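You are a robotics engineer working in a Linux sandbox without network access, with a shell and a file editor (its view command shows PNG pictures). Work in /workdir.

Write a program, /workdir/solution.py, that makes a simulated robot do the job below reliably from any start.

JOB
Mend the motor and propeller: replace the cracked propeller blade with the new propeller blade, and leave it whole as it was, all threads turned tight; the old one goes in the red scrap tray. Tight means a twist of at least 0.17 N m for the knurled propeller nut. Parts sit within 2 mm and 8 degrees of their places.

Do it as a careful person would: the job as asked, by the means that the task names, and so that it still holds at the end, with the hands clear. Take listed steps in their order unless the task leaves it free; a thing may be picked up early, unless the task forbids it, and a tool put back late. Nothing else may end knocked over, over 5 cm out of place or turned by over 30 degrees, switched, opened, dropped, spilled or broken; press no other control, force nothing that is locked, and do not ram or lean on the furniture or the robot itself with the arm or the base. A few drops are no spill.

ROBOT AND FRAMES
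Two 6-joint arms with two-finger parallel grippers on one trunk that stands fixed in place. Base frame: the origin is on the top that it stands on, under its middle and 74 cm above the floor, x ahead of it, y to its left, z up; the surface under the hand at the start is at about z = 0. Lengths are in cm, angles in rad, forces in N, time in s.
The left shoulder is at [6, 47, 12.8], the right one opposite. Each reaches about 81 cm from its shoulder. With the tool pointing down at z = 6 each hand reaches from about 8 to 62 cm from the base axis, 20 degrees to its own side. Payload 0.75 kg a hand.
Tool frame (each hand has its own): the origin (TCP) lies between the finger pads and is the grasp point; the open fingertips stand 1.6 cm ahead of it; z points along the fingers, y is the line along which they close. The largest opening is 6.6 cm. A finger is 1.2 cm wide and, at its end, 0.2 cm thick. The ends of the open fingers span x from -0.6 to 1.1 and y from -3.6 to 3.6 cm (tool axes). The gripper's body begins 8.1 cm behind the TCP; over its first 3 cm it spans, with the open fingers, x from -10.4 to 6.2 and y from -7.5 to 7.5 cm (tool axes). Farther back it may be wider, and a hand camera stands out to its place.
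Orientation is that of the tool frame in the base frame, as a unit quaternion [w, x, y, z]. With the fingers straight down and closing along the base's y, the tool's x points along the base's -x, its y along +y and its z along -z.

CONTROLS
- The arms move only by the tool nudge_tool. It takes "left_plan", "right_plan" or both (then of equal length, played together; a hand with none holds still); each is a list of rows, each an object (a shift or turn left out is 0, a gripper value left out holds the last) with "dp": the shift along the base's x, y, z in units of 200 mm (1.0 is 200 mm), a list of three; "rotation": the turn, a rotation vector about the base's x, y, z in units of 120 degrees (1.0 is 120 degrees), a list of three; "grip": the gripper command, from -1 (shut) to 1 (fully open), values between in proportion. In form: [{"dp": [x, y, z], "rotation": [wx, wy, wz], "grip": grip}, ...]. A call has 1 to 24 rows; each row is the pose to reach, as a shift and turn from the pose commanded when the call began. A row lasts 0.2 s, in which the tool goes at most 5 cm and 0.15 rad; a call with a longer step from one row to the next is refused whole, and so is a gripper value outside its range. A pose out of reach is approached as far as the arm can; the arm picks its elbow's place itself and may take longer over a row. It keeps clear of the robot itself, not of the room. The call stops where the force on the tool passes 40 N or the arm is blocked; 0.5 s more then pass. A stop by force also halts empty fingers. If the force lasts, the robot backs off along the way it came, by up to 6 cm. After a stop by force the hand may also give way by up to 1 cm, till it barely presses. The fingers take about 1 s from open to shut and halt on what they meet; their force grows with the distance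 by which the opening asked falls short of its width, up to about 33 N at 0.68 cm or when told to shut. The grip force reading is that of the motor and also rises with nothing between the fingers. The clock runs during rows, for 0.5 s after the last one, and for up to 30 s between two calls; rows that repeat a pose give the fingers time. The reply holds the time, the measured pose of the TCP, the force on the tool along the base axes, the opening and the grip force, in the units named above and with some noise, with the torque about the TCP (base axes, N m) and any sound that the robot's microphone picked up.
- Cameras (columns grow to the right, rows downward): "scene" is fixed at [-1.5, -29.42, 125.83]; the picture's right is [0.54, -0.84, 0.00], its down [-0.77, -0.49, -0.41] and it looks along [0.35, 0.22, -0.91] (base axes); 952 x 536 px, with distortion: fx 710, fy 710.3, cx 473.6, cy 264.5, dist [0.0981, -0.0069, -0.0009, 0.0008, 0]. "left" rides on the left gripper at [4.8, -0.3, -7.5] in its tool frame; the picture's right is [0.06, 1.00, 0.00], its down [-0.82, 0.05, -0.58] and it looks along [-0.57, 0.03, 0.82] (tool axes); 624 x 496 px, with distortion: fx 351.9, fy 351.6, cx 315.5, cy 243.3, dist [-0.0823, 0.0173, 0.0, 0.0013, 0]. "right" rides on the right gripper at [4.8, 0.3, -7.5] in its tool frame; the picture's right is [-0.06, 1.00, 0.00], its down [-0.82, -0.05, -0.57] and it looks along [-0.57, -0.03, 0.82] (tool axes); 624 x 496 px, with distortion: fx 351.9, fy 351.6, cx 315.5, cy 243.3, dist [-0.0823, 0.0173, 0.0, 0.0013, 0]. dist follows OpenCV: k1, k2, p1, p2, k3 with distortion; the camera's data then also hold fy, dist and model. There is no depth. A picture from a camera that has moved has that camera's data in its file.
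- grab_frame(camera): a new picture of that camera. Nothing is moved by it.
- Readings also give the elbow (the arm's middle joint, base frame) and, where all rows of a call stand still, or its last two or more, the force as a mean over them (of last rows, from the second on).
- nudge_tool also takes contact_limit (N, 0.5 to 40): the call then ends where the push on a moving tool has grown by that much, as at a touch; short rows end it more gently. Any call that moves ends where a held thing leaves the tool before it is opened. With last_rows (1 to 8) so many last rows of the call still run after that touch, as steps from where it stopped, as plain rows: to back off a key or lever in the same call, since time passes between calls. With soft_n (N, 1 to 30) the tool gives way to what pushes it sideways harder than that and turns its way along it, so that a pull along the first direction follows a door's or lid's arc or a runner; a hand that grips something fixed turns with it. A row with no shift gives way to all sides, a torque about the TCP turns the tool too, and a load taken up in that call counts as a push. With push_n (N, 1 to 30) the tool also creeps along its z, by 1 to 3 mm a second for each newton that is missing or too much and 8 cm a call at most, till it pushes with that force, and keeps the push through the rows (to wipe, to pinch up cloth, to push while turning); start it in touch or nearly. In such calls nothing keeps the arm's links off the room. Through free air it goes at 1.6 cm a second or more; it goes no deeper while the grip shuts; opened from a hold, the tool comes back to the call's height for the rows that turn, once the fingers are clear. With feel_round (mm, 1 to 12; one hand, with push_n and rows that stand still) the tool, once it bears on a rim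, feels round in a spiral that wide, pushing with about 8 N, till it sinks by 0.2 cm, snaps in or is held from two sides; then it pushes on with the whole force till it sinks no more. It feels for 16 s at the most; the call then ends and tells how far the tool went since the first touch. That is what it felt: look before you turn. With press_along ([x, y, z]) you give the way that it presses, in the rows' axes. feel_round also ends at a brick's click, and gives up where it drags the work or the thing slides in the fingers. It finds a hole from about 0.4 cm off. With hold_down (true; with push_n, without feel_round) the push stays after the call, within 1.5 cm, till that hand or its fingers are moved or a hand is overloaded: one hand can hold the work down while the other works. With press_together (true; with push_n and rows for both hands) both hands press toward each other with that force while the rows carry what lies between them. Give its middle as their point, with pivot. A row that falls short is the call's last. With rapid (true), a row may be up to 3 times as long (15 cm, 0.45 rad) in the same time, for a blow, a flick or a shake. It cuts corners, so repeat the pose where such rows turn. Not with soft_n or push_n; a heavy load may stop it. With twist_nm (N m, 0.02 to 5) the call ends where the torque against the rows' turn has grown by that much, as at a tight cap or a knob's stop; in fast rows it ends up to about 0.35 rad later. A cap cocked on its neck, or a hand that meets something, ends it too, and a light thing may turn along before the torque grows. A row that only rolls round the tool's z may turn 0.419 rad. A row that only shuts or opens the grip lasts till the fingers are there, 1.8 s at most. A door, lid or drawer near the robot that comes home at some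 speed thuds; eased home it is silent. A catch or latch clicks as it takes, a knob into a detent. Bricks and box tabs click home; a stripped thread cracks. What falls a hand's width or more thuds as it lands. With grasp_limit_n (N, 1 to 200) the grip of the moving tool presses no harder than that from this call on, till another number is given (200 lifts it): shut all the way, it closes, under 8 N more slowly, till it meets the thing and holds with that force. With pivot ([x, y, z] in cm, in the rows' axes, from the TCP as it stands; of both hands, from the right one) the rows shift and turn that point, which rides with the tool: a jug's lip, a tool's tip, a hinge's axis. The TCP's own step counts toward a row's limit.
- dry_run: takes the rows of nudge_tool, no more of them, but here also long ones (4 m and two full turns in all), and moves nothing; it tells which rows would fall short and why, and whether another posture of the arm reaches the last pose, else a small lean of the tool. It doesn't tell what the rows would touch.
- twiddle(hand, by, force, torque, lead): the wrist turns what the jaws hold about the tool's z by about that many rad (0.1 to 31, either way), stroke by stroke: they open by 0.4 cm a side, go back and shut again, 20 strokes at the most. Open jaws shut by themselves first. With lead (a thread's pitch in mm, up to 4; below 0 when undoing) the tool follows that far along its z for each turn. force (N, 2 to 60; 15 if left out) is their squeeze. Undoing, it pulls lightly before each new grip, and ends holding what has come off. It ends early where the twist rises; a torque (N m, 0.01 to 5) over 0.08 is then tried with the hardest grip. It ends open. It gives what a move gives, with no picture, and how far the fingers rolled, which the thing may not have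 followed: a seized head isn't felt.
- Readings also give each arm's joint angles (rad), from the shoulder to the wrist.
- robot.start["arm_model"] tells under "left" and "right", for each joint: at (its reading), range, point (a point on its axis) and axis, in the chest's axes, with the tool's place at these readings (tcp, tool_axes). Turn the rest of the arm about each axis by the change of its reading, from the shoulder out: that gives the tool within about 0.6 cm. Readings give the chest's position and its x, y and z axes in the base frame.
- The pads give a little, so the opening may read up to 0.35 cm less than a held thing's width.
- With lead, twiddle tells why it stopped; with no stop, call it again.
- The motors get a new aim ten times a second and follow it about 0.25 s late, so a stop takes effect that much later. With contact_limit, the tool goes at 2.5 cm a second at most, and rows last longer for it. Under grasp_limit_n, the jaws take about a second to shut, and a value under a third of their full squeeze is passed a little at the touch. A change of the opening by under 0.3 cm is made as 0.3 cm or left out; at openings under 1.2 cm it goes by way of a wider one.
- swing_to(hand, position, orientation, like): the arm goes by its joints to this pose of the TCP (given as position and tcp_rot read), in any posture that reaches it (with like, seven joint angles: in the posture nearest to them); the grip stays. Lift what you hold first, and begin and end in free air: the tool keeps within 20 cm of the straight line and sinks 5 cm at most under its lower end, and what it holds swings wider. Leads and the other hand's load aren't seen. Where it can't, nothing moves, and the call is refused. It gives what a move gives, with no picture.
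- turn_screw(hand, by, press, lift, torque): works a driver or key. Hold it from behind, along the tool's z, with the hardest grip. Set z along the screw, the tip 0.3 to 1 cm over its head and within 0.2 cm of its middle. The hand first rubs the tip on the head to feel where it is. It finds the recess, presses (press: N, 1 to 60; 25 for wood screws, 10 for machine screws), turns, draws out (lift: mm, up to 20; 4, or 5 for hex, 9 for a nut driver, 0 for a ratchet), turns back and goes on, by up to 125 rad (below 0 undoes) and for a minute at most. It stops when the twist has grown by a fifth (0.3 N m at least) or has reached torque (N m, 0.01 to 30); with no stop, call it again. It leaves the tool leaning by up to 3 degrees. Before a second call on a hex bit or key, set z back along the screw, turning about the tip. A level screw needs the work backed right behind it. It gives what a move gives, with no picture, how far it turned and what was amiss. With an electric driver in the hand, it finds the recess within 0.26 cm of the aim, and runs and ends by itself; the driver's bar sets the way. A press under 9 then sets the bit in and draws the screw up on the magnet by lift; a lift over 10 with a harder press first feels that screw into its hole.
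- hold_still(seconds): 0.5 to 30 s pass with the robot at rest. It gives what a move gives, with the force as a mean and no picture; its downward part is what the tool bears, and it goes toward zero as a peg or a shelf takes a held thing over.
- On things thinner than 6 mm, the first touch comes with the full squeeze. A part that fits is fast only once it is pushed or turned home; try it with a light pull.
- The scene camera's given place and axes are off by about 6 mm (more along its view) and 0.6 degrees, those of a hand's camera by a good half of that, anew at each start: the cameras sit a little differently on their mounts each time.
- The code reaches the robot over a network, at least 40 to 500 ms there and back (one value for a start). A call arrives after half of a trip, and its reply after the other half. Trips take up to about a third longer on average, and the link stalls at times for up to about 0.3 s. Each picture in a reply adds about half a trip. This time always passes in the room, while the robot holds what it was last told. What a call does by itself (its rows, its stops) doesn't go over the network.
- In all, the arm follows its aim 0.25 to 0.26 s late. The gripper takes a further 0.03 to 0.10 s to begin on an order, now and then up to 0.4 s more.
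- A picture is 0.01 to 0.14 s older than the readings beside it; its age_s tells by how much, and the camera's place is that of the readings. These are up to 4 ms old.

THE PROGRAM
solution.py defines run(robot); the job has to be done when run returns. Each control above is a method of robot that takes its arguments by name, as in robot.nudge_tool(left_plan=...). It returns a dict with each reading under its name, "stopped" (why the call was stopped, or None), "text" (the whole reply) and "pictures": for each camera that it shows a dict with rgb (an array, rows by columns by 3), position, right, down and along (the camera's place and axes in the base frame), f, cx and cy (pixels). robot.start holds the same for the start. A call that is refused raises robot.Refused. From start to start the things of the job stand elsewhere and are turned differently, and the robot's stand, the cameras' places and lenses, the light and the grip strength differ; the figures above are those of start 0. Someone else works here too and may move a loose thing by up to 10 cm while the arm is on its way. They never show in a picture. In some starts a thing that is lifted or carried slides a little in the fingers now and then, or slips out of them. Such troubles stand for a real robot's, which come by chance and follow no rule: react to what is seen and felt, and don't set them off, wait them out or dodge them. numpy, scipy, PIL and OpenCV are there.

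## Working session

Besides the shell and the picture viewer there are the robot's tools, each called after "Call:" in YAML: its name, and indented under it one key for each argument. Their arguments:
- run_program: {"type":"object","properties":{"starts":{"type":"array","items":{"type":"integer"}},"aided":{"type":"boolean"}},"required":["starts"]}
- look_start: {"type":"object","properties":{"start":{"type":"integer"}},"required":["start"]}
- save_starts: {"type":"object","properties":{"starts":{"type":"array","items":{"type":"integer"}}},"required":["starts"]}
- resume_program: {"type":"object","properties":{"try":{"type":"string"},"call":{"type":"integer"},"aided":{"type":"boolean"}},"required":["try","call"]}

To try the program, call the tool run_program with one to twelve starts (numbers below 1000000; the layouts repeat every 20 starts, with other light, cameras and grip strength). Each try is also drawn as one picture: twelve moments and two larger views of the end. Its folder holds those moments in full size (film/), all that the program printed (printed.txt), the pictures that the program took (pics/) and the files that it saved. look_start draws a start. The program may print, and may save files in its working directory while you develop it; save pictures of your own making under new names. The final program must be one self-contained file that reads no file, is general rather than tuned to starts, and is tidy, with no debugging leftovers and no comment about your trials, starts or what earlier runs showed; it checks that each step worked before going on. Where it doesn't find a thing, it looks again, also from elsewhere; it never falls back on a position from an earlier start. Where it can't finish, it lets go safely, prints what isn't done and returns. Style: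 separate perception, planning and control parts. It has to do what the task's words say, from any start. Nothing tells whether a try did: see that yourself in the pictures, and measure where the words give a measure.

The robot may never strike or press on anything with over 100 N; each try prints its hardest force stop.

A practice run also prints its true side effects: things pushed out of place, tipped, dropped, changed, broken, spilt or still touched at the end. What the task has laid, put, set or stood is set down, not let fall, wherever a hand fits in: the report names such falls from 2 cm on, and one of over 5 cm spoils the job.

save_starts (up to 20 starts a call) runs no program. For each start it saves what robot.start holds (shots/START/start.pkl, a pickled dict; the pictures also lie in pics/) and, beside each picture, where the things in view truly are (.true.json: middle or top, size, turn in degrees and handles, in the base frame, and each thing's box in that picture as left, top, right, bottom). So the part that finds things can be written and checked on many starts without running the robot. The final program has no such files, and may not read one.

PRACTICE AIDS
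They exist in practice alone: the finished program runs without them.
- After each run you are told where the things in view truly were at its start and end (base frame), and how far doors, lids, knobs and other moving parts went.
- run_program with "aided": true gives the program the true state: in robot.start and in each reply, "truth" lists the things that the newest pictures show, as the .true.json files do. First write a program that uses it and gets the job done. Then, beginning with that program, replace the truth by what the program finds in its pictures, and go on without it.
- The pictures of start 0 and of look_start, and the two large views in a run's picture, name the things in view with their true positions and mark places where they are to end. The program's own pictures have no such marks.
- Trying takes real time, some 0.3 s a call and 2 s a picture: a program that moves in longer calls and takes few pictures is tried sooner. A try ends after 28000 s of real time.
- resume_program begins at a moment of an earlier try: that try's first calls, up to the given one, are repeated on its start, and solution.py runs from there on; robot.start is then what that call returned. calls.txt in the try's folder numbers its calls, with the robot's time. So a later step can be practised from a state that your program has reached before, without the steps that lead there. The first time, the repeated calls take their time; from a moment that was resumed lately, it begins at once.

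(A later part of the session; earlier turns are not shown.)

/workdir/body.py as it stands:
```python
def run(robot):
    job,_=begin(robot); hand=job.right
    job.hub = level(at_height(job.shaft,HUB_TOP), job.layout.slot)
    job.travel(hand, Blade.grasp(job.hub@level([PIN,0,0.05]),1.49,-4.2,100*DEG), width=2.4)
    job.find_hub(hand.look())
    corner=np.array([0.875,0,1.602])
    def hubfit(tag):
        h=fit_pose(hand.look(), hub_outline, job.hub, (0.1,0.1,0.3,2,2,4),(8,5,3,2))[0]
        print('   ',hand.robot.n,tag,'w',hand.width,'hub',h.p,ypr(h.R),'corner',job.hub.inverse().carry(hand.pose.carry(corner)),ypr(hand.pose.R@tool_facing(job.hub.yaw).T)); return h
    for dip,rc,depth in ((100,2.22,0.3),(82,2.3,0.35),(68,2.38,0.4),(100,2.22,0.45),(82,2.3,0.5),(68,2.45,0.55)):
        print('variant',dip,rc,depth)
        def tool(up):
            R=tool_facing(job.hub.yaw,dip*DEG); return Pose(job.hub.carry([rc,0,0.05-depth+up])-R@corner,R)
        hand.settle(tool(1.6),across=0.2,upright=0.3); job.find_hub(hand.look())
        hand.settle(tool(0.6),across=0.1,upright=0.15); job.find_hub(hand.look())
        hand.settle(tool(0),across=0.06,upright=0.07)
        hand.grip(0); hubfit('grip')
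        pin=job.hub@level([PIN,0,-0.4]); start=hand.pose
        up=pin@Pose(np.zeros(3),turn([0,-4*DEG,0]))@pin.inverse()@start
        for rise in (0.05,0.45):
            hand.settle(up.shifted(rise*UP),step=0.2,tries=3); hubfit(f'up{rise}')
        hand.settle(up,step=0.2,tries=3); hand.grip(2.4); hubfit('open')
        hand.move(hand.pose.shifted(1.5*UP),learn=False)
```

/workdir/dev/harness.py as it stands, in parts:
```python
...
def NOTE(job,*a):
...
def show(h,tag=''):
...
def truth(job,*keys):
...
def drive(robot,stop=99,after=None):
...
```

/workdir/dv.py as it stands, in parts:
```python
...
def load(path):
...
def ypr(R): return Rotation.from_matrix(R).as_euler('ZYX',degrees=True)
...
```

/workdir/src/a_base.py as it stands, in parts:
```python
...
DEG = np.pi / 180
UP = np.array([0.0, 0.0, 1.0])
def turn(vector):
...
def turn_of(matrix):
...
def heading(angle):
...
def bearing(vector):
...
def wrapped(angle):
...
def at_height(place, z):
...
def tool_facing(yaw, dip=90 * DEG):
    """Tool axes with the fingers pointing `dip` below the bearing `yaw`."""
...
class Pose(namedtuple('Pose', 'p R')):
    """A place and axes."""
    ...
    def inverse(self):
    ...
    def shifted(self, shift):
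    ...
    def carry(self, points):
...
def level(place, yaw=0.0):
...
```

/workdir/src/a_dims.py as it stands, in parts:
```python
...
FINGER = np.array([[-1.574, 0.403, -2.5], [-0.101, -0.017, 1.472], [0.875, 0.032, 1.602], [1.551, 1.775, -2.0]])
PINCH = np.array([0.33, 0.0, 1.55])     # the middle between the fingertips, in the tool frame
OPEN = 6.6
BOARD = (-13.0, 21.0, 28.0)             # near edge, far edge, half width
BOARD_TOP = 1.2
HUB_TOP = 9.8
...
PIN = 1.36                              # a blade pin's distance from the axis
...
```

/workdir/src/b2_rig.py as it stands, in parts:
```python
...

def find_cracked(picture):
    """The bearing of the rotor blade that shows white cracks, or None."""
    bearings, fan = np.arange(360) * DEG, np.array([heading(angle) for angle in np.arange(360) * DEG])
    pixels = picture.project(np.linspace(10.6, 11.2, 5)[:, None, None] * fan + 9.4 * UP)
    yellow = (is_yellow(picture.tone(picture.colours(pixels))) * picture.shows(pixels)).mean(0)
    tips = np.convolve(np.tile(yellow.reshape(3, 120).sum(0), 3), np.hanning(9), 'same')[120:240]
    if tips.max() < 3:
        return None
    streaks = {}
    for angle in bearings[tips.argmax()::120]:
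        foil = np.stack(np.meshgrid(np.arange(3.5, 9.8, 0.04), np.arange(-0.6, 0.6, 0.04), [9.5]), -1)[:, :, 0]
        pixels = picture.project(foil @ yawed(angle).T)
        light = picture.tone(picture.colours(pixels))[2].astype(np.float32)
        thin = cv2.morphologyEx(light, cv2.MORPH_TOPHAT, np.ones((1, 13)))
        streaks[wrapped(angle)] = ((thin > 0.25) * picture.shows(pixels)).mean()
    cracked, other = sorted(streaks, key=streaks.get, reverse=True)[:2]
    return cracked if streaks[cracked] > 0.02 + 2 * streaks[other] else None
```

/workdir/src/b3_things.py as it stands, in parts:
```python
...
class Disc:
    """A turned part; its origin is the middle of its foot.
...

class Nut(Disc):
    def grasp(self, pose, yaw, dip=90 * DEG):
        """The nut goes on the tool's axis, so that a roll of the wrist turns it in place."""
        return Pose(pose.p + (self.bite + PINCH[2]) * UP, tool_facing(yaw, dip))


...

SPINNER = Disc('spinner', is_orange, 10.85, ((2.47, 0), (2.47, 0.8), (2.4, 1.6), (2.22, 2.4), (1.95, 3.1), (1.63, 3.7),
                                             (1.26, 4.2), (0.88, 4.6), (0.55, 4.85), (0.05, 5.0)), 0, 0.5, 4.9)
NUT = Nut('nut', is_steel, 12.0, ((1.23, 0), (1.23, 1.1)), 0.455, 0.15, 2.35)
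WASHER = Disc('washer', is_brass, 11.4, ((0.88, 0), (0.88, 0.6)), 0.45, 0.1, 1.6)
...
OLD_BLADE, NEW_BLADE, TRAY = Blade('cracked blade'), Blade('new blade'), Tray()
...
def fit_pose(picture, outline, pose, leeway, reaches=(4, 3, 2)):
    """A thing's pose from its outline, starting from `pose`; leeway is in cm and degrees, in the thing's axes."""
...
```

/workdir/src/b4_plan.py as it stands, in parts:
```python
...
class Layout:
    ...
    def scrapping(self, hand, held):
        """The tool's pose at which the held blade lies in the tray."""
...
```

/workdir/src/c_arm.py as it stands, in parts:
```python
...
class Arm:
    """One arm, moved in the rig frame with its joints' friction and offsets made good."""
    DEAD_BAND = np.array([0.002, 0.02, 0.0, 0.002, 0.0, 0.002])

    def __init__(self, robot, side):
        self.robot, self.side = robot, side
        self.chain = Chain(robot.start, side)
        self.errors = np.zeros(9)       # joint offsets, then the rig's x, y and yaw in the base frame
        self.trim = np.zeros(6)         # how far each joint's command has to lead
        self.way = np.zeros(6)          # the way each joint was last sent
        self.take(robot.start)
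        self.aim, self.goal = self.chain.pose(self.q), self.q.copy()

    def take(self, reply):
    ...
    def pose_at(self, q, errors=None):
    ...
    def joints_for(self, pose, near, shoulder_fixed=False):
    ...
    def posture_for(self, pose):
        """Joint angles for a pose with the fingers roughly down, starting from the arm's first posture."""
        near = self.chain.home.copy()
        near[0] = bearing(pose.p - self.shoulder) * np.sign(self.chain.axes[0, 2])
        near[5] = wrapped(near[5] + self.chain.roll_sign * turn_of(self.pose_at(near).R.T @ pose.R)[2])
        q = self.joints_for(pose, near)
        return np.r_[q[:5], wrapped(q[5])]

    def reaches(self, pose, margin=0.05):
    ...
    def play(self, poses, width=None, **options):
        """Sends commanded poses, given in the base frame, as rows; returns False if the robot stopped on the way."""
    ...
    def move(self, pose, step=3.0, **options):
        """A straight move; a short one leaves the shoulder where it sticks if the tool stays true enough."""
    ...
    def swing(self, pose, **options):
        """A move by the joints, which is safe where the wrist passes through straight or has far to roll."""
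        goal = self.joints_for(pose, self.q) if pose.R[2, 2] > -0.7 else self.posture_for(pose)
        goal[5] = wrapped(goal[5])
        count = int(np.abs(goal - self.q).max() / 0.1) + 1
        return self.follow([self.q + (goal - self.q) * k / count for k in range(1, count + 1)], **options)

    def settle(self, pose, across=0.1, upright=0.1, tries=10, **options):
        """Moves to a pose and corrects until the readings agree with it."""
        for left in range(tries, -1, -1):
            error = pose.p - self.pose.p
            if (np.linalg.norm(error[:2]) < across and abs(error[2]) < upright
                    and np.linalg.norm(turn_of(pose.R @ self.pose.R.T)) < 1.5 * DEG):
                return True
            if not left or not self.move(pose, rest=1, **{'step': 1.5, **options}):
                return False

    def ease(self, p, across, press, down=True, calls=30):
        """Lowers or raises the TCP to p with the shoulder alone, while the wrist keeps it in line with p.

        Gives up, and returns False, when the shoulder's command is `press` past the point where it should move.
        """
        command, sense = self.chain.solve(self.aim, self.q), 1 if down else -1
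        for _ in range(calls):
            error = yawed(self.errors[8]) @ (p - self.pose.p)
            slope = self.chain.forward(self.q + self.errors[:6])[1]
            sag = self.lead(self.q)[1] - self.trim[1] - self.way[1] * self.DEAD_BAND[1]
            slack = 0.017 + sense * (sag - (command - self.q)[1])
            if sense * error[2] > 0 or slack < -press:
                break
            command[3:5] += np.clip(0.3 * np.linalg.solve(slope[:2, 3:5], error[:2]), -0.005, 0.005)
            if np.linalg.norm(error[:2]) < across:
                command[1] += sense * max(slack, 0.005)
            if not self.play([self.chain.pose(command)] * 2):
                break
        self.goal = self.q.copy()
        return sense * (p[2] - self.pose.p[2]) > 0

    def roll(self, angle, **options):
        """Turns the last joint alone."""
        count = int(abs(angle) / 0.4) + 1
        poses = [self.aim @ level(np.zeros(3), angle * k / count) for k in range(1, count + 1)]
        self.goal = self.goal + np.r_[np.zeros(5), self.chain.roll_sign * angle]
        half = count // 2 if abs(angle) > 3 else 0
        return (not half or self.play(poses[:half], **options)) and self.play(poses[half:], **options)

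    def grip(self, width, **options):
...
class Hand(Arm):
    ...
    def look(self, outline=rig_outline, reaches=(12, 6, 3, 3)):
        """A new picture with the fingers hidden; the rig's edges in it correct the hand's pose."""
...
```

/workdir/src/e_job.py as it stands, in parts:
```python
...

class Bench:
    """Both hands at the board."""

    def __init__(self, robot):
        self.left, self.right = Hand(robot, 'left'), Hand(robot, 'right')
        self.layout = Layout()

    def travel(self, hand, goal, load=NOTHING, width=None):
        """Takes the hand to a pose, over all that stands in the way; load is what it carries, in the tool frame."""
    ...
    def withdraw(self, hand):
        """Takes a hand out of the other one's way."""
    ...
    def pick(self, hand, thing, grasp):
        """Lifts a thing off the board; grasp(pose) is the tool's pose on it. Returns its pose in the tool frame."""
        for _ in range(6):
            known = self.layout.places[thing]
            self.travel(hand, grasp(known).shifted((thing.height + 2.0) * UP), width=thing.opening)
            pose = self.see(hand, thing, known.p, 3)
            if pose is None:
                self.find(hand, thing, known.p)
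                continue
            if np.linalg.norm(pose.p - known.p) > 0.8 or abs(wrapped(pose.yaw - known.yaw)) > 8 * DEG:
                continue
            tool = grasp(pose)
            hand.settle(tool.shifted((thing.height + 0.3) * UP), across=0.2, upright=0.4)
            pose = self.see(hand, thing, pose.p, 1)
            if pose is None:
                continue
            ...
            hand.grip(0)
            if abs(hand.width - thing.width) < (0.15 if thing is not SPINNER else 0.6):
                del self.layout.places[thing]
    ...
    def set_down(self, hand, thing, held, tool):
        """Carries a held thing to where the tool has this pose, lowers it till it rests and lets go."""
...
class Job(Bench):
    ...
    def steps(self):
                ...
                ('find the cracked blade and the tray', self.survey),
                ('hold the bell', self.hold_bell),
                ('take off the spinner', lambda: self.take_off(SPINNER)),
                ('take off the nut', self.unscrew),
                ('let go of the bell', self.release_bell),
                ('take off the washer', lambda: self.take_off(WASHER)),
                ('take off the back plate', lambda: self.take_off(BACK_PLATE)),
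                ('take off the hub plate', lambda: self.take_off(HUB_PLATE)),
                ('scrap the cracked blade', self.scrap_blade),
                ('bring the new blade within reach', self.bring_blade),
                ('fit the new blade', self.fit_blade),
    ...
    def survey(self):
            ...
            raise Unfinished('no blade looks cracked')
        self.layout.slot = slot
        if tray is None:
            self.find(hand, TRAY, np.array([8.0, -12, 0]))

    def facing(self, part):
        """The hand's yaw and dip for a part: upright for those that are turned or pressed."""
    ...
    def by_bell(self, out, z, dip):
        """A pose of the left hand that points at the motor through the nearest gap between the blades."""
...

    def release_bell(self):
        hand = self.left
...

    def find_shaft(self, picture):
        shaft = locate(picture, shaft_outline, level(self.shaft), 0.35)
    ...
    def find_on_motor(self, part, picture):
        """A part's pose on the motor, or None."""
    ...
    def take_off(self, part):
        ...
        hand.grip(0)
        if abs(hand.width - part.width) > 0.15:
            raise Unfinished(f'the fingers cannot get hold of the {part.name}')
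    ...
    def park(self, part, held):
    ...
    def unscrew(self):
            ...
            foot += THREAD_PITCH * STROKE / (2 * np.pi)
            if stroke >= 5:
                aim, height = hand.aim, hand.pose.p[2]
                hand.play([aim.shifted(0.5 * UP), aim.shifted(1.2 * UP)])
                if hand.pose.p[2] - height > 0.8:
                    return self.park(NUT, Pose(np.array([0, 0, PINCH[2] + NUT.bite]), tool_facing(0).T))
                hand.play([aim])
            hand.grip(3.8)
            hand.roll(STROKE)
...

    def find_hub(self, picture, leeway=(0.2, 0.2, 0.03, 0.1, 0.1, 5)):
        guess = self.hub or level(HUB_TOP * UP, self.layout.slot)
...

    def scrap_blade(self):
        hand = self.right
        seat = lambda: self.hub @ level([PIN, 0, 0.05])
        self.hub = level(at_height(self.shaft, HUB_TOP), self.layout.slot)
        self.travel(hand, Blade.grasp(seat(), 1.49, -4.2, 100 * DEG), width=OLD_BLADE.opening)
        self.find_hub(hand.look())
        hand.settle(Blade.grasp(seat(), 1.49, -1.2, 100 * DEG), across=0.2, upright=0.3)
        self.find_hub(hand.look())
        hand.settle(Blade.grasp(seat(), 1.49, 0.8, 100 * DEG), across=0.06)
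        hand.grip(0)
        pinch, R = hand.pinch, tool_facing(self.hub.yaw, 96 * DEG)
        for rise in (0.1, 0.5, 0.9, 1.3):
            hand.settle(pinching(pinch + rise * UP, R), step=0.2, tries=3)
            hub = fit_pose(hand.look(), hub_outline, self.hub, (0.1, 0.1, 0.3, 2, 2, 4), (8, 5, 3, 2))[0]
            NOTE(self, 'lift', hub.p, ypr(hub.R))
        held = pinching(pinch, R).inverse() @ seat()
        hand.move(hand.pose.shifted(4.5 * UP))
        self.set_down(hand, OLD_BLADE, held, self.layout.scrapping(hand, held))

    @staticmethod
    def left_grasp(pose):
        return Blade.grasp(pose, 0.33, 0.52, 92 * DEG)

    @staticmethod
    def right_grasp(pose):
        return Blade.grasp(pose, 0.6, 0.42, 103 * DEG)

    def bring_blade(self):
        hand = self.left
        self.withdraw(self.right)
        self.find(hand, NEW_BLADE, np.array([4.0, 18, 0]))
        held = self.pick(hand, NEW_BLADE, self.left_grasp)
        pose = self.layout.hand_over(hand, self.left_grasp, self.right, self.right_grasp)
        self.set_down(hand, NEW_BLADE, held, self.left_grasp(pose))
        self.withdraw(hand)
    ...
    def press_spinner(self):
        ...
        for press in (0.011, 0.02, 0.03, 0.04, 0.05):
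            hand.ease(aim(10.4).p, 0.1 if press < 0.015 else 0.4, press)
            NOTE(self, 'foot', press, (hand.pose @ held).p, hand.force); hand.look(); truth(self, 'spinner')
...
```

```bash
cd /workdir && cat > fz.py <<'EOF'
import pickle,sys,glob,numpy as np
d=glob.glob(f'runs/{sys.argv[1]}*')[0]; a,b=map(int,sys.argv[2].split('-')); side=sys.argv[3] if len(sys.argv)>3 else 'right'
o='';z=99;w=0
with open(d+'/calls.pkl','rb') as f:
    while True:
        try: n,k,_,r=pickle.load(f)
        except EOFError: break
        if a<=n<=b:
            p=r[side+'_position']; F=r[side+'_ft_force']; W=r[side+'_gripper_width']
            if abs(p[2]-z)>0.7 or abs(W-w)>0.3: o+=f'\n{n} w{W:.1f} z{p[2]:.2f}: {F[2]:.0f}'
            else: o+=f' {p[2]-z:+.2f}/{F[2]:.0f}'
            z,w=p[2],W
print('\n'.join(l for l in o.split('\n') if l.count('/')>=3))
EOF
python3 fz.py 038_start5 24-620; grep -n 'seat\|foot\|^\[1[1-9]' runs/038_start5/printed.txt | cut -c1-120
```

```text
32 w4.9 z3.92: 3 -0.21/3 -0.07/3 -0.23/3 -0.01/5 -0.04/15 +0.00/18
41 w3.8 z15.96: -3 +0.13/4 -0.49/1 -0.37/3
56 w3.8 z14.02: 1 +0.03/-4 +0.31/-5 -0.46/2
63 w3.8 z13.85: 0 +0.11/-0 +0.01/-2 -0.18/-4 +0.00/3 +0.01/0 +0.07/-4
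82 w2.3 z14.39: -0 +0.02/-0 +0.03/1 +0.11/-17 -0.10/10
90 w2.3 z14.57: 1 +0.03/9 +0.04/-0 +0.04/-16 -0.06/12
107 w2.3 z3.68: 2 -0.22/2 -0.19/3 -0.14/4 -0.01/8 -0.02/13 +0.00/16
115 w4.3 z5.59: -4 +0.14/-5 +0.05/-4 +0.03/-3 +0.10/-4 +0.05/-2 +0.08/-3
133 w1.7 z3.34: 4 -0.19/4 -0.23/4 -0.01/12 -0.01/16 +0.00/20 +0.01/18
153 w4.9 z3.32: 2 -0.27/3 -0.26/4 +0.00/7 +0.00/7 -0.01/11
172 w4.3 z3.68: 3 -0.32/1 -0.20/3 -0.27/2 -0.14/3 +0.00/6 -0.01/10 +0.00/15
187 w2.8 z10.54: 1 -0.31/3 -0.01/-0 +0.01/-2 +0.03/-2 +0.22/-3 +0.02/0 +0.01/2 -0.01/-0 -0.10/2
197 w1.1 z10.42: 1 +0.17/2 +0.39/-3 +0.24/-3 +0.49/-3 -0.02/1 -0.01/-2 +0.02/-1
214 w1.1 z4.87: 5 -0.42/7 -0.04/6 -0.10/8 -0.06/7 -0.11/10 +0.02/10 -0.01/13
225 w6.6 z20.78: 2 -0.06/2 +0.00/1 +0.01/1 +0.02/1 +0.01/0 +0.02/1 +0.01/0 +0.00/-1 +0.01/0 +0.02/-1 +0.01/-1 +0.04/0 +0.01/-0 +0.01/0 +0.00/-0 +0.01/0 +0.01/-0 +0.00/0 +0.02/-0 +0.00/1 +0.01/-0 +0.01/-0
266 w1.0 z12.30: -3 -0.27/-2 +0.00/-3 +0.00/1 -0.37/-1 -0.01/-2 -0.02/2 -0.11/-2 -0.10/-3 +0.01/-2 +0.00/-0 -0.01/-0 -0.01/2 -0.08/1 -0.18/-0
284 w0.0 z12.12: -2 +0.28/1 +0.02/0 -0.01/0 +0.01/-2 -0.16/2 -0.01/-1 -0.10/4 -0.41/2 -0.04/2 -0.61/-3
307 w4.2 z15.32: 3 +0.01/0 -0.08/3 -0.10/3 -0.03/0 +0.01/-3 +0.00/0 -0.32/-2 -0.32/-3 -0.34/-4 -0.26/-2 -0.04/1 -0.29/4 -0.36/0 -0.08/1 -0.55/-0 -0.03/2 -0.51/-3 -0.17/1 -0.28/-1 -0.12/2 -0.56/-2
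338 w6.5 z2.74: 11 +0.00/5 +0.00/3 +0.00/3
345 w4.9 z15.76: -4 -0.65/2 -0.17/-4 +0.00/-0 +0.02/0 +0.06/-4 +0.06/-4 -0.15/-3 -0.02/2 -0.36/3 -0.64/-3 -0.18/-3 -0.05/3 -0.11/3 -0.51/-2 -0.38/-3 -0.24/-3 -0.07/2 -0.36/-1 -0.04/1 -0.50/-1
375 w3.5 z2.79: 13 +0.00/17 -0.01/19 +0.00/18 +0.01/16 +0.00/17 +0.00/18 -0.01/15 +0.00/21 -0.01/20
388 w1.6 z15.63: -4 +0.19/3 -0.34/-2 -0.02/3 -0.21/3 +0.01/-3 +0.01/-2 +0.00/-1 -0.15/-2 -0.04/3 -0.58/-2 -0.17/-2 -0.06/1 -0.26/2 -0.36/0 -0.31/-1 -0.23/2 -0.11/4 -0.34/1 -0.50/-1
412 w6.6 z21.09: 3 -0.03/2 -0.02/0 +0.01/0 +0.02/0 +0.01/-0 +0.01/0 +0.01/0 +0.01/-0 +0.01/1
432 w4.4 z2.85: 3 -0.07/-0 -0.01/-1 -0.01/-1 +0.00/-2 +0.05/-2 +0.01/-2 +0.02/-2 -0.02/-0 +0.08/-1
445 w2.3 z16.13: -4 +0.14/-4 -0.38/2 -0.13/1 -0.13/1
451 w2.3 z14.83: -4 +0.20/-5 +0.06/-4 +0.03/-3 +0.04/-2 +0.01/-1 +0.02/-2 +0.00/-2 -0.10/1 -0.10/3 +0.00/-3 -0.15/-4 -0.19/-2 -0.03/-2 -0.02/4 -0.03/4 -0.02/2 -0.02/7 -0.03/6 -0.02/1 -0.01/2 -0.02/6 -0.06/4 -0.03/14 +0.00/13 +0.01/8 -0.01/13 +0.01/8 +0.00/11 +0.00/10 +0.00/10 +0.01/3 -0.02/3 -0.06/1 -0.03/-0
486 w3.8 z14.27: -0 +0.04/0 -0.29/4 +0.45/2 -0.03/0 -0.19/4
495 w3.8 z14.28: -4 +0.12/-3 +0.09/1 -0.01/0 -0.01/-1 +0.04/-0 -0.08/2 -0.25/3
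512 w3.8 z13.90: 0 +0.01/1 -0.16/0 -0.08/-2 +0.00/1 +0.01/1 +0.06/-4 +0.26/-4
523 w3.8 z14.03: 3 +0.00/0 +0.07/-3 +0.08/-4 +0.00/3 -0.17/3
532 w3.8 z13.76: 1 +0.05/-1 +0.27/3 -0.17/4 -0.03/3
540 w3.8 z13.45: 2 +0.11/-3 +0.16/1 -0.35/2 +0.01/-2 +0.04/0
546 w2.4 z13.43: -1 +0.03/1 +0.00/-1 +0.01/0 +0.00/-0 +0.00/-0 -0.01/-0 -0.02/0
561 w6.6 z3.07: 3 +0.04/-1 +0.03/-0 +0.04/-1 +0.07/-1
571 w4.9 z14.32: 3 +0.02/3 +0.04/-2 -0.08/3 -0.06/-4 -0.11/0 -0.36/-4 -0.05/4 -0.05/3 -0.05/1 -0.37/-2 -0.11/1 -0.16/1 -0.05/-0 -0.03/-0 +0.00/4 -0.02/9 +0.00/4 +0.00/8 +0.00/8 +0.00/8 +0.00/6 +0.00/9 +0.00/10 -0.01/14 +0.01/10 -0.01/3 -0.01/12 +0.00/9 -0.03/20 -0.06/13 -0.01/23 +0.01/15 -0.01/27 -0.01/28 -0.01/24 +0.01/4
614 w6.6 z18.99: -4 +0.02/-4 +0.00/-3 +0.00/-4 -0.01/-2 +0.05/-4
30:[11] fit the new blade #251 t423 p31
33:[12] put on the hub plate #295 t496 p35
35:   318 foot [ 0.04  0.01 -0.64] [ -4.4 -10.   -2.3]
36:   329 seat [-0.03 -0.17  9.33] [-4.4 -9.  -1.7]
41:[13] put on the back plate #332 t546 p39
43:   356 foot [ 0.02 -0.08 -0.53] [ -4.8 -11.   -3.1]
44:   366 seat [-0.04 -0.22  9.99] [-3.4 -7.7 -1.4]
49:[14] put on the washer #369 t599 p43
51:   402 foot [-0.02 -0.07 -0.63] [1.  1.4 2. ]
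52:   408 seat [-0.12 -0.21 10.5 ] [-3.1 -8.4 -1.1]
57:[15] hold the bell #411 t657 p47
59:[16] screw on the nut #425 t685 p51
61:   483 foot [-0.12  0.02 -0.17] [-2.4 -0.4  3. ]
79:[17] put on the spinner #556 t888 p56
80: g4.67   597 foot 0.01 [-0.18 -0.22 10.91] [-1.3 -5.7  3.2]
82:   601 foot 0.02 [-0.18 -0.17 10.89] [ 7.3 10.5 20.4]
85:   605 foot 0.03 [-0.12 -0.15 10.84] [ 1.4 -2.3 14.6]
87:   608 foot 0.04 [-0.15 -0.18 10.81] [ 9.6 11.5 27.6]
89:   610 foot 0.05 [-0.16 -0.16 10.8 ] [ 5.2  3.5 23.5]
93:[18] let go of the bell #615 t967 p65
95:[19] take the hands away #621 t981 p65
```

```bash
cd /workdir && python3 - <<'EOF'
import re
def sub(f,a,b,n=1):
    s=open(f).read(); assert s.count(a)>=1,(f,a); open(f,'w').write(s.replace(a,b) if n==0 else s.replace(a,b,n))
# one wrist branch
sub('src/c_arm.py','''        """Joint angles for a pose with the fingers roughly down, starting from the arm's first posture."""
        near = self.chain.home.copy()
        near[0] = bearing(pose.p - self.shoulder) * np.sign(self.chain.axes[0, 2])
        near[5] = wrapped(near[5] + self.chain.roll_sign * turn_of(self.pose_at(near).R.T @ pose.R)[2])
        q = self.joints_for(pose, near)
        return np.r_[q[:5], wrapped(q[5])]
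''','''        """Joint angles for a pose, with the elbow up and the forearm not turned over."""
        near = self.chain.home.copy()
        near[0] = bearing(pose.p - self.shoulder) * np.sign(self.chain.axes[0, 2])
        if pose.R[2, 2] > -0.7:
            near[1:] = 0.4, 2.1, 0, -0.8, 0
        near[5] = wrapped(near[5] + self.chain.roll_sign * turn_of(self.pose_at(near).R.T @ pose.R)[2])
        q = self.joints_for(pose, near)
        if abs(wrapped(q[3])) > np.pi / 2:
            q = self.joints_for(pose, q * [1, 1, 1, 1, -1, 1] + [0, 0, 0, np.pi, 0, np.pi])
        return np.r_[q[:3], wrapped(q[3:])]
''')
sub('src/c_arm.py','''        goal = self.joints_for(pose, self.q) if pose.R[2, 2] > -0.7 else self.posture_for(pose)
        goal[5] = wrapped(goal[5])
''','''        goal = self.posture_for(pose)
''')
sub('src/c_arm.py','''        for left in range(tries, -1, -1):
            error = pose.p - self.pose.p
''','''        for left in range(tries, -1, -1):
            if left < tries and self.force[2] > self.TOUCH and pose.p[2] < self.pose.p[2]:
                pose = Pose(at_height(pose.p, self.pose.p[2] + 0.03), pose.R)
            error = pose.p - self.pose.p
''')
sub('src/c_arm.py','''"""Moves to a pose and corrects until the readings agree with it."""''','''"""Moves to a pose, or as low as the hand can go there, and corrects until the readings agree with it."""''')
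sub('src/c_arm.py','''0.0, 0.002])

''','''0.0, 0.002])
    TOUCH = 9.0                         # an upward force that the joints' friction does not account for

''')
sub('src/c_arm.py','down=True, calls=30):','down=True, force=TOUCH, calls=30):')
sub('src/c_arm.py','''is `press` past the point where it should move.
''','''is `press` past the point where it should move,
        or when the hand bears on something with this force.
''')
sub('src/c_arm.py','''or slack < -press:''','''or slack < -press or (down and self.force[2] > force):''')
sub('src/b3_things.py','''class Nut(Disc):
    def grasp(self, pose, yaw, dip=90 * DEG):
        """The nut goes on the tool's axis, so that a roll of the wrist turns it in place."""
''','''class Knob(Disc):
    """A part that is held on the tool's axis, so that a roll of the wrist turns it in place."""

    def grasp(self, pose, yaw, dip=90 * DEG):
''')
sub('src/b3_things.py',"NUT = Nut(","NUT = Knob(")
sub('src/b3_things.py',"SPINNER = Disc(","SPINNER = Knob(")
sub('src/b2_rig.py','''def find_cracked(picture):
    """The bearing of the rotor blade that shows white cracks, or None."""
    bearings, fan = np.arange(360) * DEG, np.array([heading(angle) for angle in np.arange(360) * DEG])
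''','''def find_blades(picture):
    """The bearings of the rotor's three blades, from their yellow tips, or None."""
    bearings, fan = np.arange(360) * DEG, np.array([heading(angle) for angle in np.arange(360) * DEG])
''')
sub('src/b2_rig.py','''    if tips.max() < 3:
        return None
    streaks = {}
    for angle in bearings[tips.argmax()::120]:
''','''    return bearings[tips.argmax()::120] if tips.max() > 3 else None


def find_cracked(picture):
    """The bearing of the rotor blade that shows white cracks, or None."""
    streaks, blades = {}, find_blades(picture)
    if blades is None:
        return None
    for angle in blades:
''')
J='src/e_job.py'
sub(J,"if abs(hand.width - thing.width) < (0.15 if thing is not SPINNER else 0.6):","if holds(hand, thing):")
sub(J,"if abs(hand.width - part.width) > 0.15:","if not holds(hand, part):")
sub(J,'''class Bench:''','''def holds(hand, thing):
    """Whether the shut fingers have this thing between them; their tips give the more, the less of them bites."""
    return -0.12 * thing.width - 0.03 < hand.width - thing.width < 0.18


class Bench:''')
sub(J,'''                ('hold the bell', self.hold_bell),
                ('take off the spinner',''','''                ('turn the cracked blade away from the left hand', lambda: self.turn_rotor(bearing(-self.left.shoulder))),
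                ('hold the bell', self.hold_bell),
                ('take off the spinner',''')
sub(J,'''                ('let go of the bell', self.release_bell),
                ('take off the washer',''','''                ('take off the washer',''')
sub(J,'''                ('scrap the cracked blade', self.scrap_blade),
''','''                ('hold the hub down', self.hold_hub),
                ('scrap the cracked blade', self.scrap_blade),
                ('let go of the hub', self.let_go),
''')
sub(J,'''                ('let go of the bell', self.release_bell),
''','''                ('let go of the bell', self.let_go),
                ('turn the propeller back', lambda: self.turn_rotor(self.first_slot)),
''')
sub(J,'''        self.layout.slot = slot
''','''        self.layout.slot = self.first_slot = slot
''')
sub(J,'''    def facing(self, part):''','''    def turn_rotor(self, slot):
        """Turns the whole propeller by its spinner till the blade in question has this bearing."""
        hand, angle = self.right, wrapped(slot - self.layout.slot)
        yaw = 60 * DEG - angle / 2
        self.travel(hand, SPINNER.grasp(level(at_height(self.shaft, self.layout.motor_top + 1.0)), yaw), width=OPEN)
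        pose = level(self.find_on_motor(SPINNER, hand.look()).p)
        hand.settle(SPINNER.grasp(pose, yaw))
        hand.grip(0)
        hand.roll(-angle, step=0.2)
        hand.grip(OPEN)
        hand.move(hand.pose.shifted(8 * UP), learn=False)
        blades = find_blades(hand.look(fresh_rig_outline))
        self.layout.slot = slot + min(wrapped(blades - slot), key=abs)
        NOTE(self, 'slot', np.degrees(self.layout.slot))

    def facing(self, part):''')
sub('src/c_arm.py','''    def roll(self, angle, **options):
        """Turns the last joint alone."""
        count = int(abs(angle) / 0.4) + 1''','''    def roll(self, angle, step=0.4, **options):
        """Turns the last joint alone."""
        count = int(abs(angle) / step) + 1''')
s=open(J).read()
a=s.index('    def release_bell(self):'); b=s.index('    def find_shaft(')
s=s[:a]+'''    def by_shaft(self, out, z):
        """A pose of the left hand, nearly level, with the lower corners of its fingertips at this place."""
        place, R = self.by_bell(out, z, 15)
        return Pose(place - R @ CORNER, R)

    def hold_hub(self):
        """The left hand goes from the bell to the shaft, and grips it right above the hub and the sound blades' roots."""
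        hand = self.left
        hand.grip(5.8)
        hand.move(self.by_bell(5.8, 6.6, 12), step=1.5)
        hand.grip(2.0)
        hand.move(self.by_shaft(4.2, 10.7), step=1.5)
        hand.look(bell_outline)
        hand.settle(self.by_shaft(1.5, 10.5), across=0.2, upright=0.15)
        hand.look(bell_outline)
        hand.settle(self.by_shaft(-0.25, 10.4), across=0.1, upright=0.15)
        hand.look(bell_outline)
        hand.settle(self.by_shaft(-0.25, 9.95), across=0.1, upright=0.07)
        hand.grip(0)
        hand.look(bell_outline); show(hand); NOTE(self, hand.pose.carry(CORNER))

    def let_go(self):
        """The left hand leaves the motor the way it came."""
        hand = self.left
        hand.grip(hand.width + 1.5)
        z = hand.pose.p[2] + 0.5 * (hand.pose.p[2] > HUB_TOP)
        for out in (4, 8, 12):
            hand.move(self.by_bell(out, z + 0.1 * out, 14), step=1.5, learn=False)
        hand.swing(self.by_bell(12, 17, 55))
        hand.swing(self.by_bell(14, 20, 80))
        self.withdraw(hand)

'''+s[b:]
a=s.index('    def scrap_blade(self):'); b=s.index('    @staticmethod\n    def left_grasp')
s=s[:a]+'''    def scrap_blade(self):
        hand = self.right

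        def at_root(up):
            """The hand with the corners of its fingertips on the bit of the blade's root that juts out of the hub."""
            R = tool_facing(self.hub.yaw, 100 * DEG)
            return Pose(self.hub.carry([2.25, 0, up - 0.35]) - R @ CORNER, R)
        self.hub = level(at_height(self.shaft, HUB_TOP), self.layout.slot)
        self.travel(hand, at_root(4.6), width=2.4)
        self.find_hub(hand.look())
        hand.settle(at_root(1.8), across=0.2, upright=0.3)
        self.find_hub(hand.look())
        hand.settle(at_root(0), across=0.07, upright=0.1)
        hand.grip(0)
        held = hand.pose.inverse() @ self.hub @ Pose(np.array([PIN, 0, 0.05]), turn([0, 4 * DEG, 0]))
        for rise in (0.05, 0.5, 1.2):
            hand.settle(self.hub @ level([PIN, 0, rise]) @ held.inverse(), step=0.3, tries=3)
            hub = fit_pose(hand.look(), hub_outline, self.hub, (0.1, 0.1, 0.3, 2, 2, 4), (8, 5, 3, 2))[0]
            NOTE(self, 'lift', hub.p, ypr(hub.R), (hand.pose @ held).p[2], hand.force, hand.width); truth(self, 'propeller hub', 'cracked')
        hand.move(hand.pose.shifted(4.5 * UP))
        self.set_down(hand, OLD_BLADE, held, self.layout.scrapping(hand, held))

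'''+s[b:]
s=s.replace('''            if stroke >= 5:
                aim, height = hand.aim, hand.pose.p[2]
                hand.play([aim.shifted(0.5 * UP), aim.shifted(1.2 * UP)])
                if hand.pose.p[2] - height > 0.8:
                    return self.park(NUT, Pose(np.array([0, 0, PINCH[2] + NUT.bite]), tool_facing(0).T))
                hand.play([aim])
''','''            if stroke >= 6 and self.comes_away(hand):
                return self.park(NUT, Pose(np.array([0, 0, PINCH[2] + NUT.bite]), tool_facing(0).T))
''')
s=s.replace('''    def find_hub(self''','''    @staticmethod
    def comes_away(hand):
        """Pulls lightly at what the hand holds; gives way again if that is fast."""
        aim, height = hand.aim, hand.pose.p[2]
        for pull in (0.9, 1.3, 1.7, 2.1):
            hand.play([aim.shifted(pull * UP)] * 2)
            print('pull', pull, round(hand.pose.p[2] - height, 2), hand.force[2], end='; ')
            if hand.force[2] < -11:
                break
            if hand.pose.p[2] - height > 0.9:
                return True
        hand.play([aim])
        return False

    def find_hub(self''')
s=s.replace("hand.ease(aim(10.4).p, 0.1 if press < 0.015 else 0.4, press)","hand.ease(aim(10.4).p, 0.1 if press < 0.015 else 0.4, press, force=40)")
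open(J,'w').write(s)
sub('src/a_dims.py',"OPEN = 6.6\n","CORNER = FINGER[2] * [1, 0, 1]          # the same for their corners on the camera's side\nOPEN = 6.6\n")
open('body.py','w').write('''def run(robot):
    drive(robot,12,lambda job,k: k in (2,5,9,10,11) and truth(job,'blade','propeller hub'))
''')
EOF
./mk.sh; cat > an19.py <<'EOF'
exec(open('/workdir/dv.py').read())
class R: pass
for st in (0,1):
    r=R(); r.start=pickle.load(open(f'shots/{st}/start.pkl','rb')); j=Job(r)
    for h in (j.left,j.right): h.errors[6:8]=33,(-1.5,-6.5)[st]
    j.layout.slot=bearing(-j.left.shoulder); h=j.left
    for a in [(10,20,80),(8,16,55),(7.5,8.5,14),(1.15,6.55,12),(12,8,14),(12,12,14),(12,17,55),(14,20,80)]: print(a,h.posture_for(j.by_bell(*a)),h.reaches(j.by_bell(*a)))
    print(h.posture_for(j.by_shaft(-.25,9.95)),[k for k,_ in enumerate(j.steps())][-1])
print([(k,n) for k,(n,_) in enumerate(j.steps())])
EOF
python3 an19.py
```

```text
(10, 20, 80) [ 1.06  0.21  1.4  -0.    1.36 -0.  ] True
(8, 16, 55) [ 1.06  0.06  1.85 -0.    0.62 -0.  ] True
(7.5, 8.5, 14) [ 1.06  0.3   2.35 -0.   -0.83 -0.  ] True
(1.15, 6.55, 12) [ 1.06  0.49  2.11 -0.   -0.82 -0.  ] True
(12, 8, 14) [ 1.06  0.23  2.52 -0.   -0.94 -0.  ] True
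(12, 12, 14) [ 1.06  0.08  2.51 -0.   -0.77 -0.  ] True
(12, 17, 55) [ 1.06 -0.08  1.98 -0.    0.63 -0.  ] True
(14, 20, 80) [ 1.06  0.07  1.59 -0.    1.31 -0.  ] True
[ 1.06  0.34  2.09 -0.   -0.6  -0.  ] 22
(10, 20, 80) [ 1.1   0.37  1.16 -0.    1.43 -0.  ] True
(8, 16, 55) [ 1.1   0.2   1.67 -0.    0.67 -0.  ] True
(7.5, 8.5, 14) [ 1.1   0.38  2.18  0.   -0.75 -0.  ] True
(1.15, 6.55, 12) [ 1.1   0.57  1.93  0.   -0.72 -0.  ] True
(12, 8, 14) [ 1.1   0.31  2.36  0.   -0.85 -0.  ] True
(12, 12, 14) [ 1.1   0.18  2.35  0.   -0.71 -0.  ] True
(12, 17, 55) [ 1.1   0.06  1.81 -0.    0.66 -0.  ] True
(14, 20, 80) [ 1.1   0.22  1.38 -0.    1.36 -0.  ] True
[ 1.1   0.44  1.91  0.   -0.51 -0.  ] 22
[(0, 'find the motor'), (1, 'find the cracked blade and the tray'), (2, 'turn the cracked blade away from the left hand'), (3, 'hold the bell'), (4, 'take off the spinner'), (5, 'take off the nut'), (6, 'take off the washer'), (7, 'take off the back plate'), (8, 'take off the hub plate'), (9, 'hold the hub down'), (10, 'scrap the cracked blade'), (11, 'let go of the hub'), (12, 'bring the new blade within reach'), (13, 'fit the new blade'), (14, 'put on the hub plate'), (15, 'put on the back plate'), (16, 'put on the washer'), (17, 'hold the bell'), (18, 'screw on the nut'), (19, 'put on the spinner'), (20, 'let go of the bell'), (21, 'turn the propeller back'), (22, 'take the hands away')]
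```

Call:
run_program:
  starts: [1,2,3,5]
  aided: true

```text
start 1: the program ran to its end; ended at 239 s after 136 calls; force stops 0; side effects: motor bell is still touched; picture: runs/040_start1/film.png
truly, at the start (base frame, cm): black cross mount middle [33.0, -6.5, 4.8], turned -90.0 degrees; red motor bell middle [33.0, -6.5, 8.8], turned -90.0 degrees; silver drive collar middle [33.0, -6.5, 8.2], turned -90.0 degrees; grey propeller hub middle [33.0, -6.5, 9.2], turned -180.0 degrees; propeller blade middle [41.5, 11.4, 1.5], turned -90.0 degrees; propeller blade middle [36.1, -11.8, 9.3], turned -60.0 degrees; propeller blade middle [36.1, -1.2, 9.3], turned 60.0 degrees; white spinner back plate middle [33.0, -6.5, 10.9], turned -90.0 degrees; orange spinner middle [33.0, -6.5, 13.3], turned -90.0 degrees; cracked propeller blade middle [26.9, -6.5, 9.3], turned 180.0 degrees; red scrap tray top [35.6, -18.9, 1.6], turned -173.0 degrees; red scrap tray middle [35.6, -18.9, 2.3], turned 7.0 degrees; motor stand middle [33.0, -6.5, 3.0], turned -90.0 degrees; motor building board middle [37.0, -6.5, 0.6], turned -90.0 degrees; blue club t-shirt middle [30.1, -53.2, 5.3], its own corners (two of the hem, then the upper outer ends) [[42.1, -51.1, 5.5], [41.7, -57.6, 5.0], [33.0, -60.2, 5.1], [33.5, -46.0, 5.3]], the middle of its top edge [42.6, -53.2, 4.9], 27% lying open; motor leaflet middle [67.8, -8.3, 13.3], turned -90.0 degrees
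truly, at the end (base frame, cm): black cross mount middle [33.1, -6.4, 4.8], turned -90.0 degrees; copper wound stator middle [33.0, -6.8, 6.2], turned -62.0 degrees; red motor bell middle [32.6, -9.6, 9.8], turned -5.0 degrees; silver drive collar middle [32.7, -9.2, 9.3], turned -5.0 degrees; grey propeller hub middle [32.6, -9.9, 10.1], turned -93.0 degrees; propeller blade middle [41.6, 11.4, 1.5], turned -91.0 degrees; propeller blade middle [38.0, -8.2, 12.3], turned 17.0 degrees; propeller blade middle [27.3, -7.3, 11.8], turned 153.0 degrees; blue hub plate middle [32.5, -10.5, 10.8], turned -5.0 degrees; white spinner back plate middle [32.4, -11.0, 11.4], turned -5.0 degrees; brass washer middle [32.3, -11.4, 12.0], turned -5.0 degrees; knurled propeller nut middle [32.3, -12.0, 12.7], turned -5.0 degrees; orange spinner middle [23.9, -30.6, 3.7], turned 26.0 degrees; cracked propeller blade middle [32.1, -14.6, 6.3], turned -96.0 degrees; red scrap tray top [35.6, -18.8, 1.6], turned -173.0 degrees; motor stand middle [33.0, -6.4, 3.0], turned -90.0 degrees

[0] find the motor #0 t0 p0

[1] find the cracked blade and the tray #6 t4 p4

[2] turn the cracked blade away from the left hand #10 t15 p6
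 g4.92  TEXT 17 heard: pop
  TEXT 18 heard: snap
   20 slot -81.0
   T  | grey hub [-0.1  0.   9.2] y-82 t0 | blade [ 8.5 17.9  1.5] y-90 t5 | blade [4.7 3.8 9.3] y38 t1 | blade [-5.8  2.3  9.3] y158 t1 | racked blade [ 0.8 -6.1  9.3] y-81 t1

[3] hold the bell #20 t32 p8
 g4.12
[4] take off the spinner #35 t58 p12
 g4.88  TEXT 44 heard: pop

[5] take off the nut #57 t92 p14
 g0.0 g0.0 g0.0 g0.0 g0.0 g0.0 g0.0pull 0.9 0.61 -2.6; pull 1.3 1.06 -2.3;    T  | grey hub [-0.4 -3.4 10.1] y-93 t40 | blade [ 8.6 17.9  1.5] y-91 t5 | blade [ 5.  -1.7 12.3] y17 t40 | blade [-5.7 -0.8 11.8] y153 t40 | racked blade [-0.9 -8.1  6.3] y-96 t41

[6] take off the washer #131 t228 p16
FAILED 136 AttributeError("'NoneType' object has no attribute 'p'") drive:1548|<lambda>:1134|take_off:1267

start 2: the program ran to its end; ended at 36 s after 27 calls; force stops 0; side effects: none; picture: runs/040_start2/film.png
truly, at the start (base frame, cm): black cross mount middle [33.0, -1.5, 4.8], turned -90.0 degrees; red motor bell middle [33.0, -1.5, 8.8], turned -90.0 degrees; silver drive collar middle [33.0, -1.5, 8.2], turned -90.0 degrees; grey propeller hub middle [33.0, -1.5, 9.2], turned 180.0 degrees; propeller blade middle [41.5, 16.4, 1.5], turned -90.0 degrees; propeller blade middle [36.1, -6.8, 9.3], turned -60.0 degrees; propeller blade middle [36.1, 3.8, 9.3], turned 60.0 degrees; blue hub plate middle [33.0, -1.5, 10.1], turned -90.0 degrees; white spinner back plate middle [33.0, -1.5, 10.9], turned -90.0 degrees; orange spinner middle [33.0, -1.5, 13.3], turned -90.0 degrees; cracked propeller blade middle [26.9, -1.5, 9.3], turned -180.0 degrees; red scrap tray top [45.5, -20.5, 1.6], turned 90.0 degrees; motor stand middle [33.0, -1.5, 3.0], turned -90.0 degrees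; red scrap tray middle [45.5, -20.5, 2.3], turned -90.0 degrees; motor building board middle [37.0, -1.5, 0.6], turned -90.0 degrees; blue club t-shirt middle [30.0, -48.2, 5.3], its own corners (two of the hem, then the upper outer ends) [[42.1, -46.1, 5.5], [41.7, -52.6, 5.0], [33.0, -55.3, 5.1], [33.5, -41.0, 5.3]], the middle of its top edge [42.6, -48.2, 4.9], 27% lying open
truly, at the end (base frame, cm): black cross mount middle [33.0, -1.5, 4.8], turned -90.0 degrees; red motor bell middle [33.0, -1.6, 8.8], turned 28.0 degrees; silver drive collar middle [33.0, -1.6, 8.2], turned 28.0 degrees; grey propeller hub middle [33.0, -1.6, 9.2], turned -62.0 degrees; propeller blade middle [41.5, 16.4, 1.5], turned -90.0 degrees; propeller blade middle [36.3, 3.6, 9.3], turned 58.0 degrees; propeller blade middle [26.9, -1.3, 9.3], turned 178.0 degrees; white spinner back plate middle [33.0, -1.6, 10.9], turned 28.0 degrees; orange spinner middle [33.0, -1.6, 13.3], turned 28.0 degrees; cracked propeller blade middle [35.9, -7.0, 9.3], turned -62.0 degrees; red scrap tray top [45.5, -20.5, 1.6], turned 90.0 degrees; motor stand middle [33.0, -1.5, 3.0], turned -90.0 degrees; motor building board middle [37.0, -1.5, 0.6], turned -90.0 degrees; red scrap tray middle [45.5, -20.5, 2.3], turned -90.0 degrees; motor leaflet middle [66.5, 1.6, 13.3], turned -89.0 degrees

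[0] find the motor #0 t0 p0

[1] find the cracked blade and the tray #6 t3 p4

[2] turn the cracked blade away from the left hand #10 t12 p6
 g4.91FAILED 27 TypeError("unsupported operand type(s) for -: 'NoneType' and 'float'") drive:1548|<lambda>:1130|turn_rotor:1188

start 3: the program ran to its end; ended at 30 s after 20 calls; force stops 0; side effects: none; picture: runs/040_start3/film.png
truly, at the start (base frame, cm): black cross mount middle [33.0, -6.5, 4.8], turned -90.0 degrees; red motor bell middle [33.0, -6.5, 8.8], turned -90.0 degrees; silver drive collar middle [33.0, -6.5, 8.2], turned -90.0 degrees; grey propeller hub middle [33.0, -6.5, 9.2], turned -180.0 degrees; propeller blade middle [41.5, 11.4, 1.5], turned -90.0 degrees; propeller blade middle [36.1, -11.8, 9.3], turned -60.0 degrees; propeller blade middle [36.1, -1.2, 9.3], turned 60.0 degrees; blue hub plate middle [33.0, -6.5, 10.1], turned -90.0 degrees; white spinner back plate middle [33.0, -6.5, 10.9], turned -90.0 degrees; orange spinner middle [33.0, -6.5, 13.3], turned -90.0 degrees; cracked propeller blade middle [26.9, -6.5, 9.3], turned -180.0 degrees; red scrap tray top [45.5, -25.5, 1.6], turned 90.0 degrees; motor stand middle [33.0, -6.5, 3.0], turned -90.0 degrees; motor building board middle [37.0, -6.5, 0.6], turned -90.0 degrees; red scrap tray middle [45.5, -25.5, 2.3], turned -90.0 degrees; motor leaflet middle [67.0, -8.1, 13.3], turned -90.0 degrees
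truly, at the end (base frame, cm): black cross mount middle [33.0, -6.5, 4.8], turned -90.0 degrees; red motor bell middle [33.0, -6.5, 8.8], turned 27.0 degrees; silver drive collar middle [33.0, -6.5, 8.2], turned 27.0 degrees; grey propeller hub middle [33.0, -6.5, 9.2], turned -63.0 degrees; propeller blade middle [41.5, 11.4, 1.5], turned -90.0 degrees; propeller blade middle [36.3, -1.4, 9.3], turned 57.0 degrees; propeller blade middle [26.9, -6.2, 9.3], turned 177.0 degrees; blue hub plate middle [33.0, -6.5, 10.1], turned 27.0 degrees; white spinner back plate middle [33.0, -6.5, 10.9], turned 27.0 degrees; orange spinner middle [33.0, -6.5, 13.3], turned 27.0 degrees; cracked propeller blade middle [35.7, -12.0, 9.3], turned -63.0 degrees; red scrap tray top [45.5, -25.5, 1.6], turned 90.0 degrees; motor stand middle [33.0, -6.5, 3.0], turned -90.0 degrees; motor building board middle [37.0, -6.5, 0.6], turned -90.0 degrees; red scrap tray middle [45.5, -25.5, 2.3], turned -90.0 degrees; motor leaflet middle [67.0, -8.1, 13.3], turned -90.0 degrees

[0] find the motor #0 t0 p0

[1] find the cracked blade and the tray #6 t3 p4

[2] turn the cracked blade away from the left hand #10 t13 p6
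 g4.91FAILED 20 TypeError("unsupported operand type(s) for -: 'NoneType' and 'float'") drive:1548|<lambda>:1130|turn_rotor:1188

start 5: the program ran to its end; ended at 34 s after 21 calls; force stops 0; side effects: none; picture: runs/040_start5/film.png
truly, at the start (base frame, cm): black cross mount middle [33.0, -1.5, 4.8], turned -90.0 degrees; red motor bell middle [33.0, -1.5, 8.8], turned -90.0 degrees; silver drive collar middle [33.0, -1.5, 8.2], turned -90.0 degrees; grey propeller hub middle [33.0, -1.5, 9.2], turned -180.0 degrees; propeller blade middle [41.5, 16.4, 1.5], turned -90.0 degrees; propeller blade middle [36.1, -6.8, 9.3], turned -60.0 degrees; propeller blade middle [36.1, 3.8, 9.3], turned 60.0 degrees; blue hub plate middle [33.0, -1.5, 10.1], turned -90.0 degrees; white spinner back plate middle [33.0, -1.5, 10.9], turned -90.0 degrees; orange spinner middle [33.0, -1.5, 13.3], turned -90.0 degrees; cracked propeller blade middle [26.9, -1.5, 9.3], turned 180.0 degrees; red scrap tray top [45.8, -6.3, 1.6], turned -91.0 degrees; motor stand middle [33.0, -1.5, 3.0], turned -90.0 degrees; motor building board middle [37.0, -1.5, 0.6], turned -90.0 degrees; red scrap tray middle [45.8, -6.3, 2.3], turned 89.0 degrees; motor leaflet middle [66.2, -0.1, 13.3], turned -90.0 degrees
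truly, at the end (base frame, cm): black cross mount middle [33.0, -1.5, 4.8], turned -90.0 degrees; red motor bell middle [32.9, -1.5, 8.8], turned 28.0 degrees; silver drive collar middle [32.9, -1.5, 8.2], turned 28.0 degrees; grey propeller hub middle [32.9, -1.5, 9.2], turned -62.0 degrees; propeller blade middle [41.5, 16.4, 1.5], turned -90.0 degrees; propeller blade middle [36.1, 3.7, 9.3], turned 59.0 degrees; propeller blade middle [26.8, -1.3, 9.3], turned 178.0 degrees; blue hub plate middle [32.9, -1.5, 10.1], turned 28.0 degrees; white spinner back plate middle [32.9, -1.5, 10.9], turned 28.0 degrees; orange spinner middle [32.9, -1.5, 13.3], turned 28.0 degrees; cracked propeller blade middle [35.9, -6.9, 9.3], turned -62.0 degrees; red scrap tray top [45.8, -6.3, 1.6], turned -91.0 degrees; motor stand middle [33.0, -1.5, 3.0], turned -90.0 degrees; motor building board middle [37.0, -1.5, 0.6], turned -90.0 degrees; red scrap tray middle [45.8, -6.3, 2.3], turned 89.0 degrees; motor leaflet middle [66.2, -0.1, 13.3], turned -90.0 degrees

[0] find the motor #0 t0 p0

[1] find the cracked blade and the tray #6 t4 p4

[2] turn the cracked blade away from the left hand #10 t15 p6
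 g4.9FAILED 21 TypeError("unsupported operand type(s) for -: 'NoneType' and 'float'") drive:1548|<lambda>:1130|turn_rotor:1188
```

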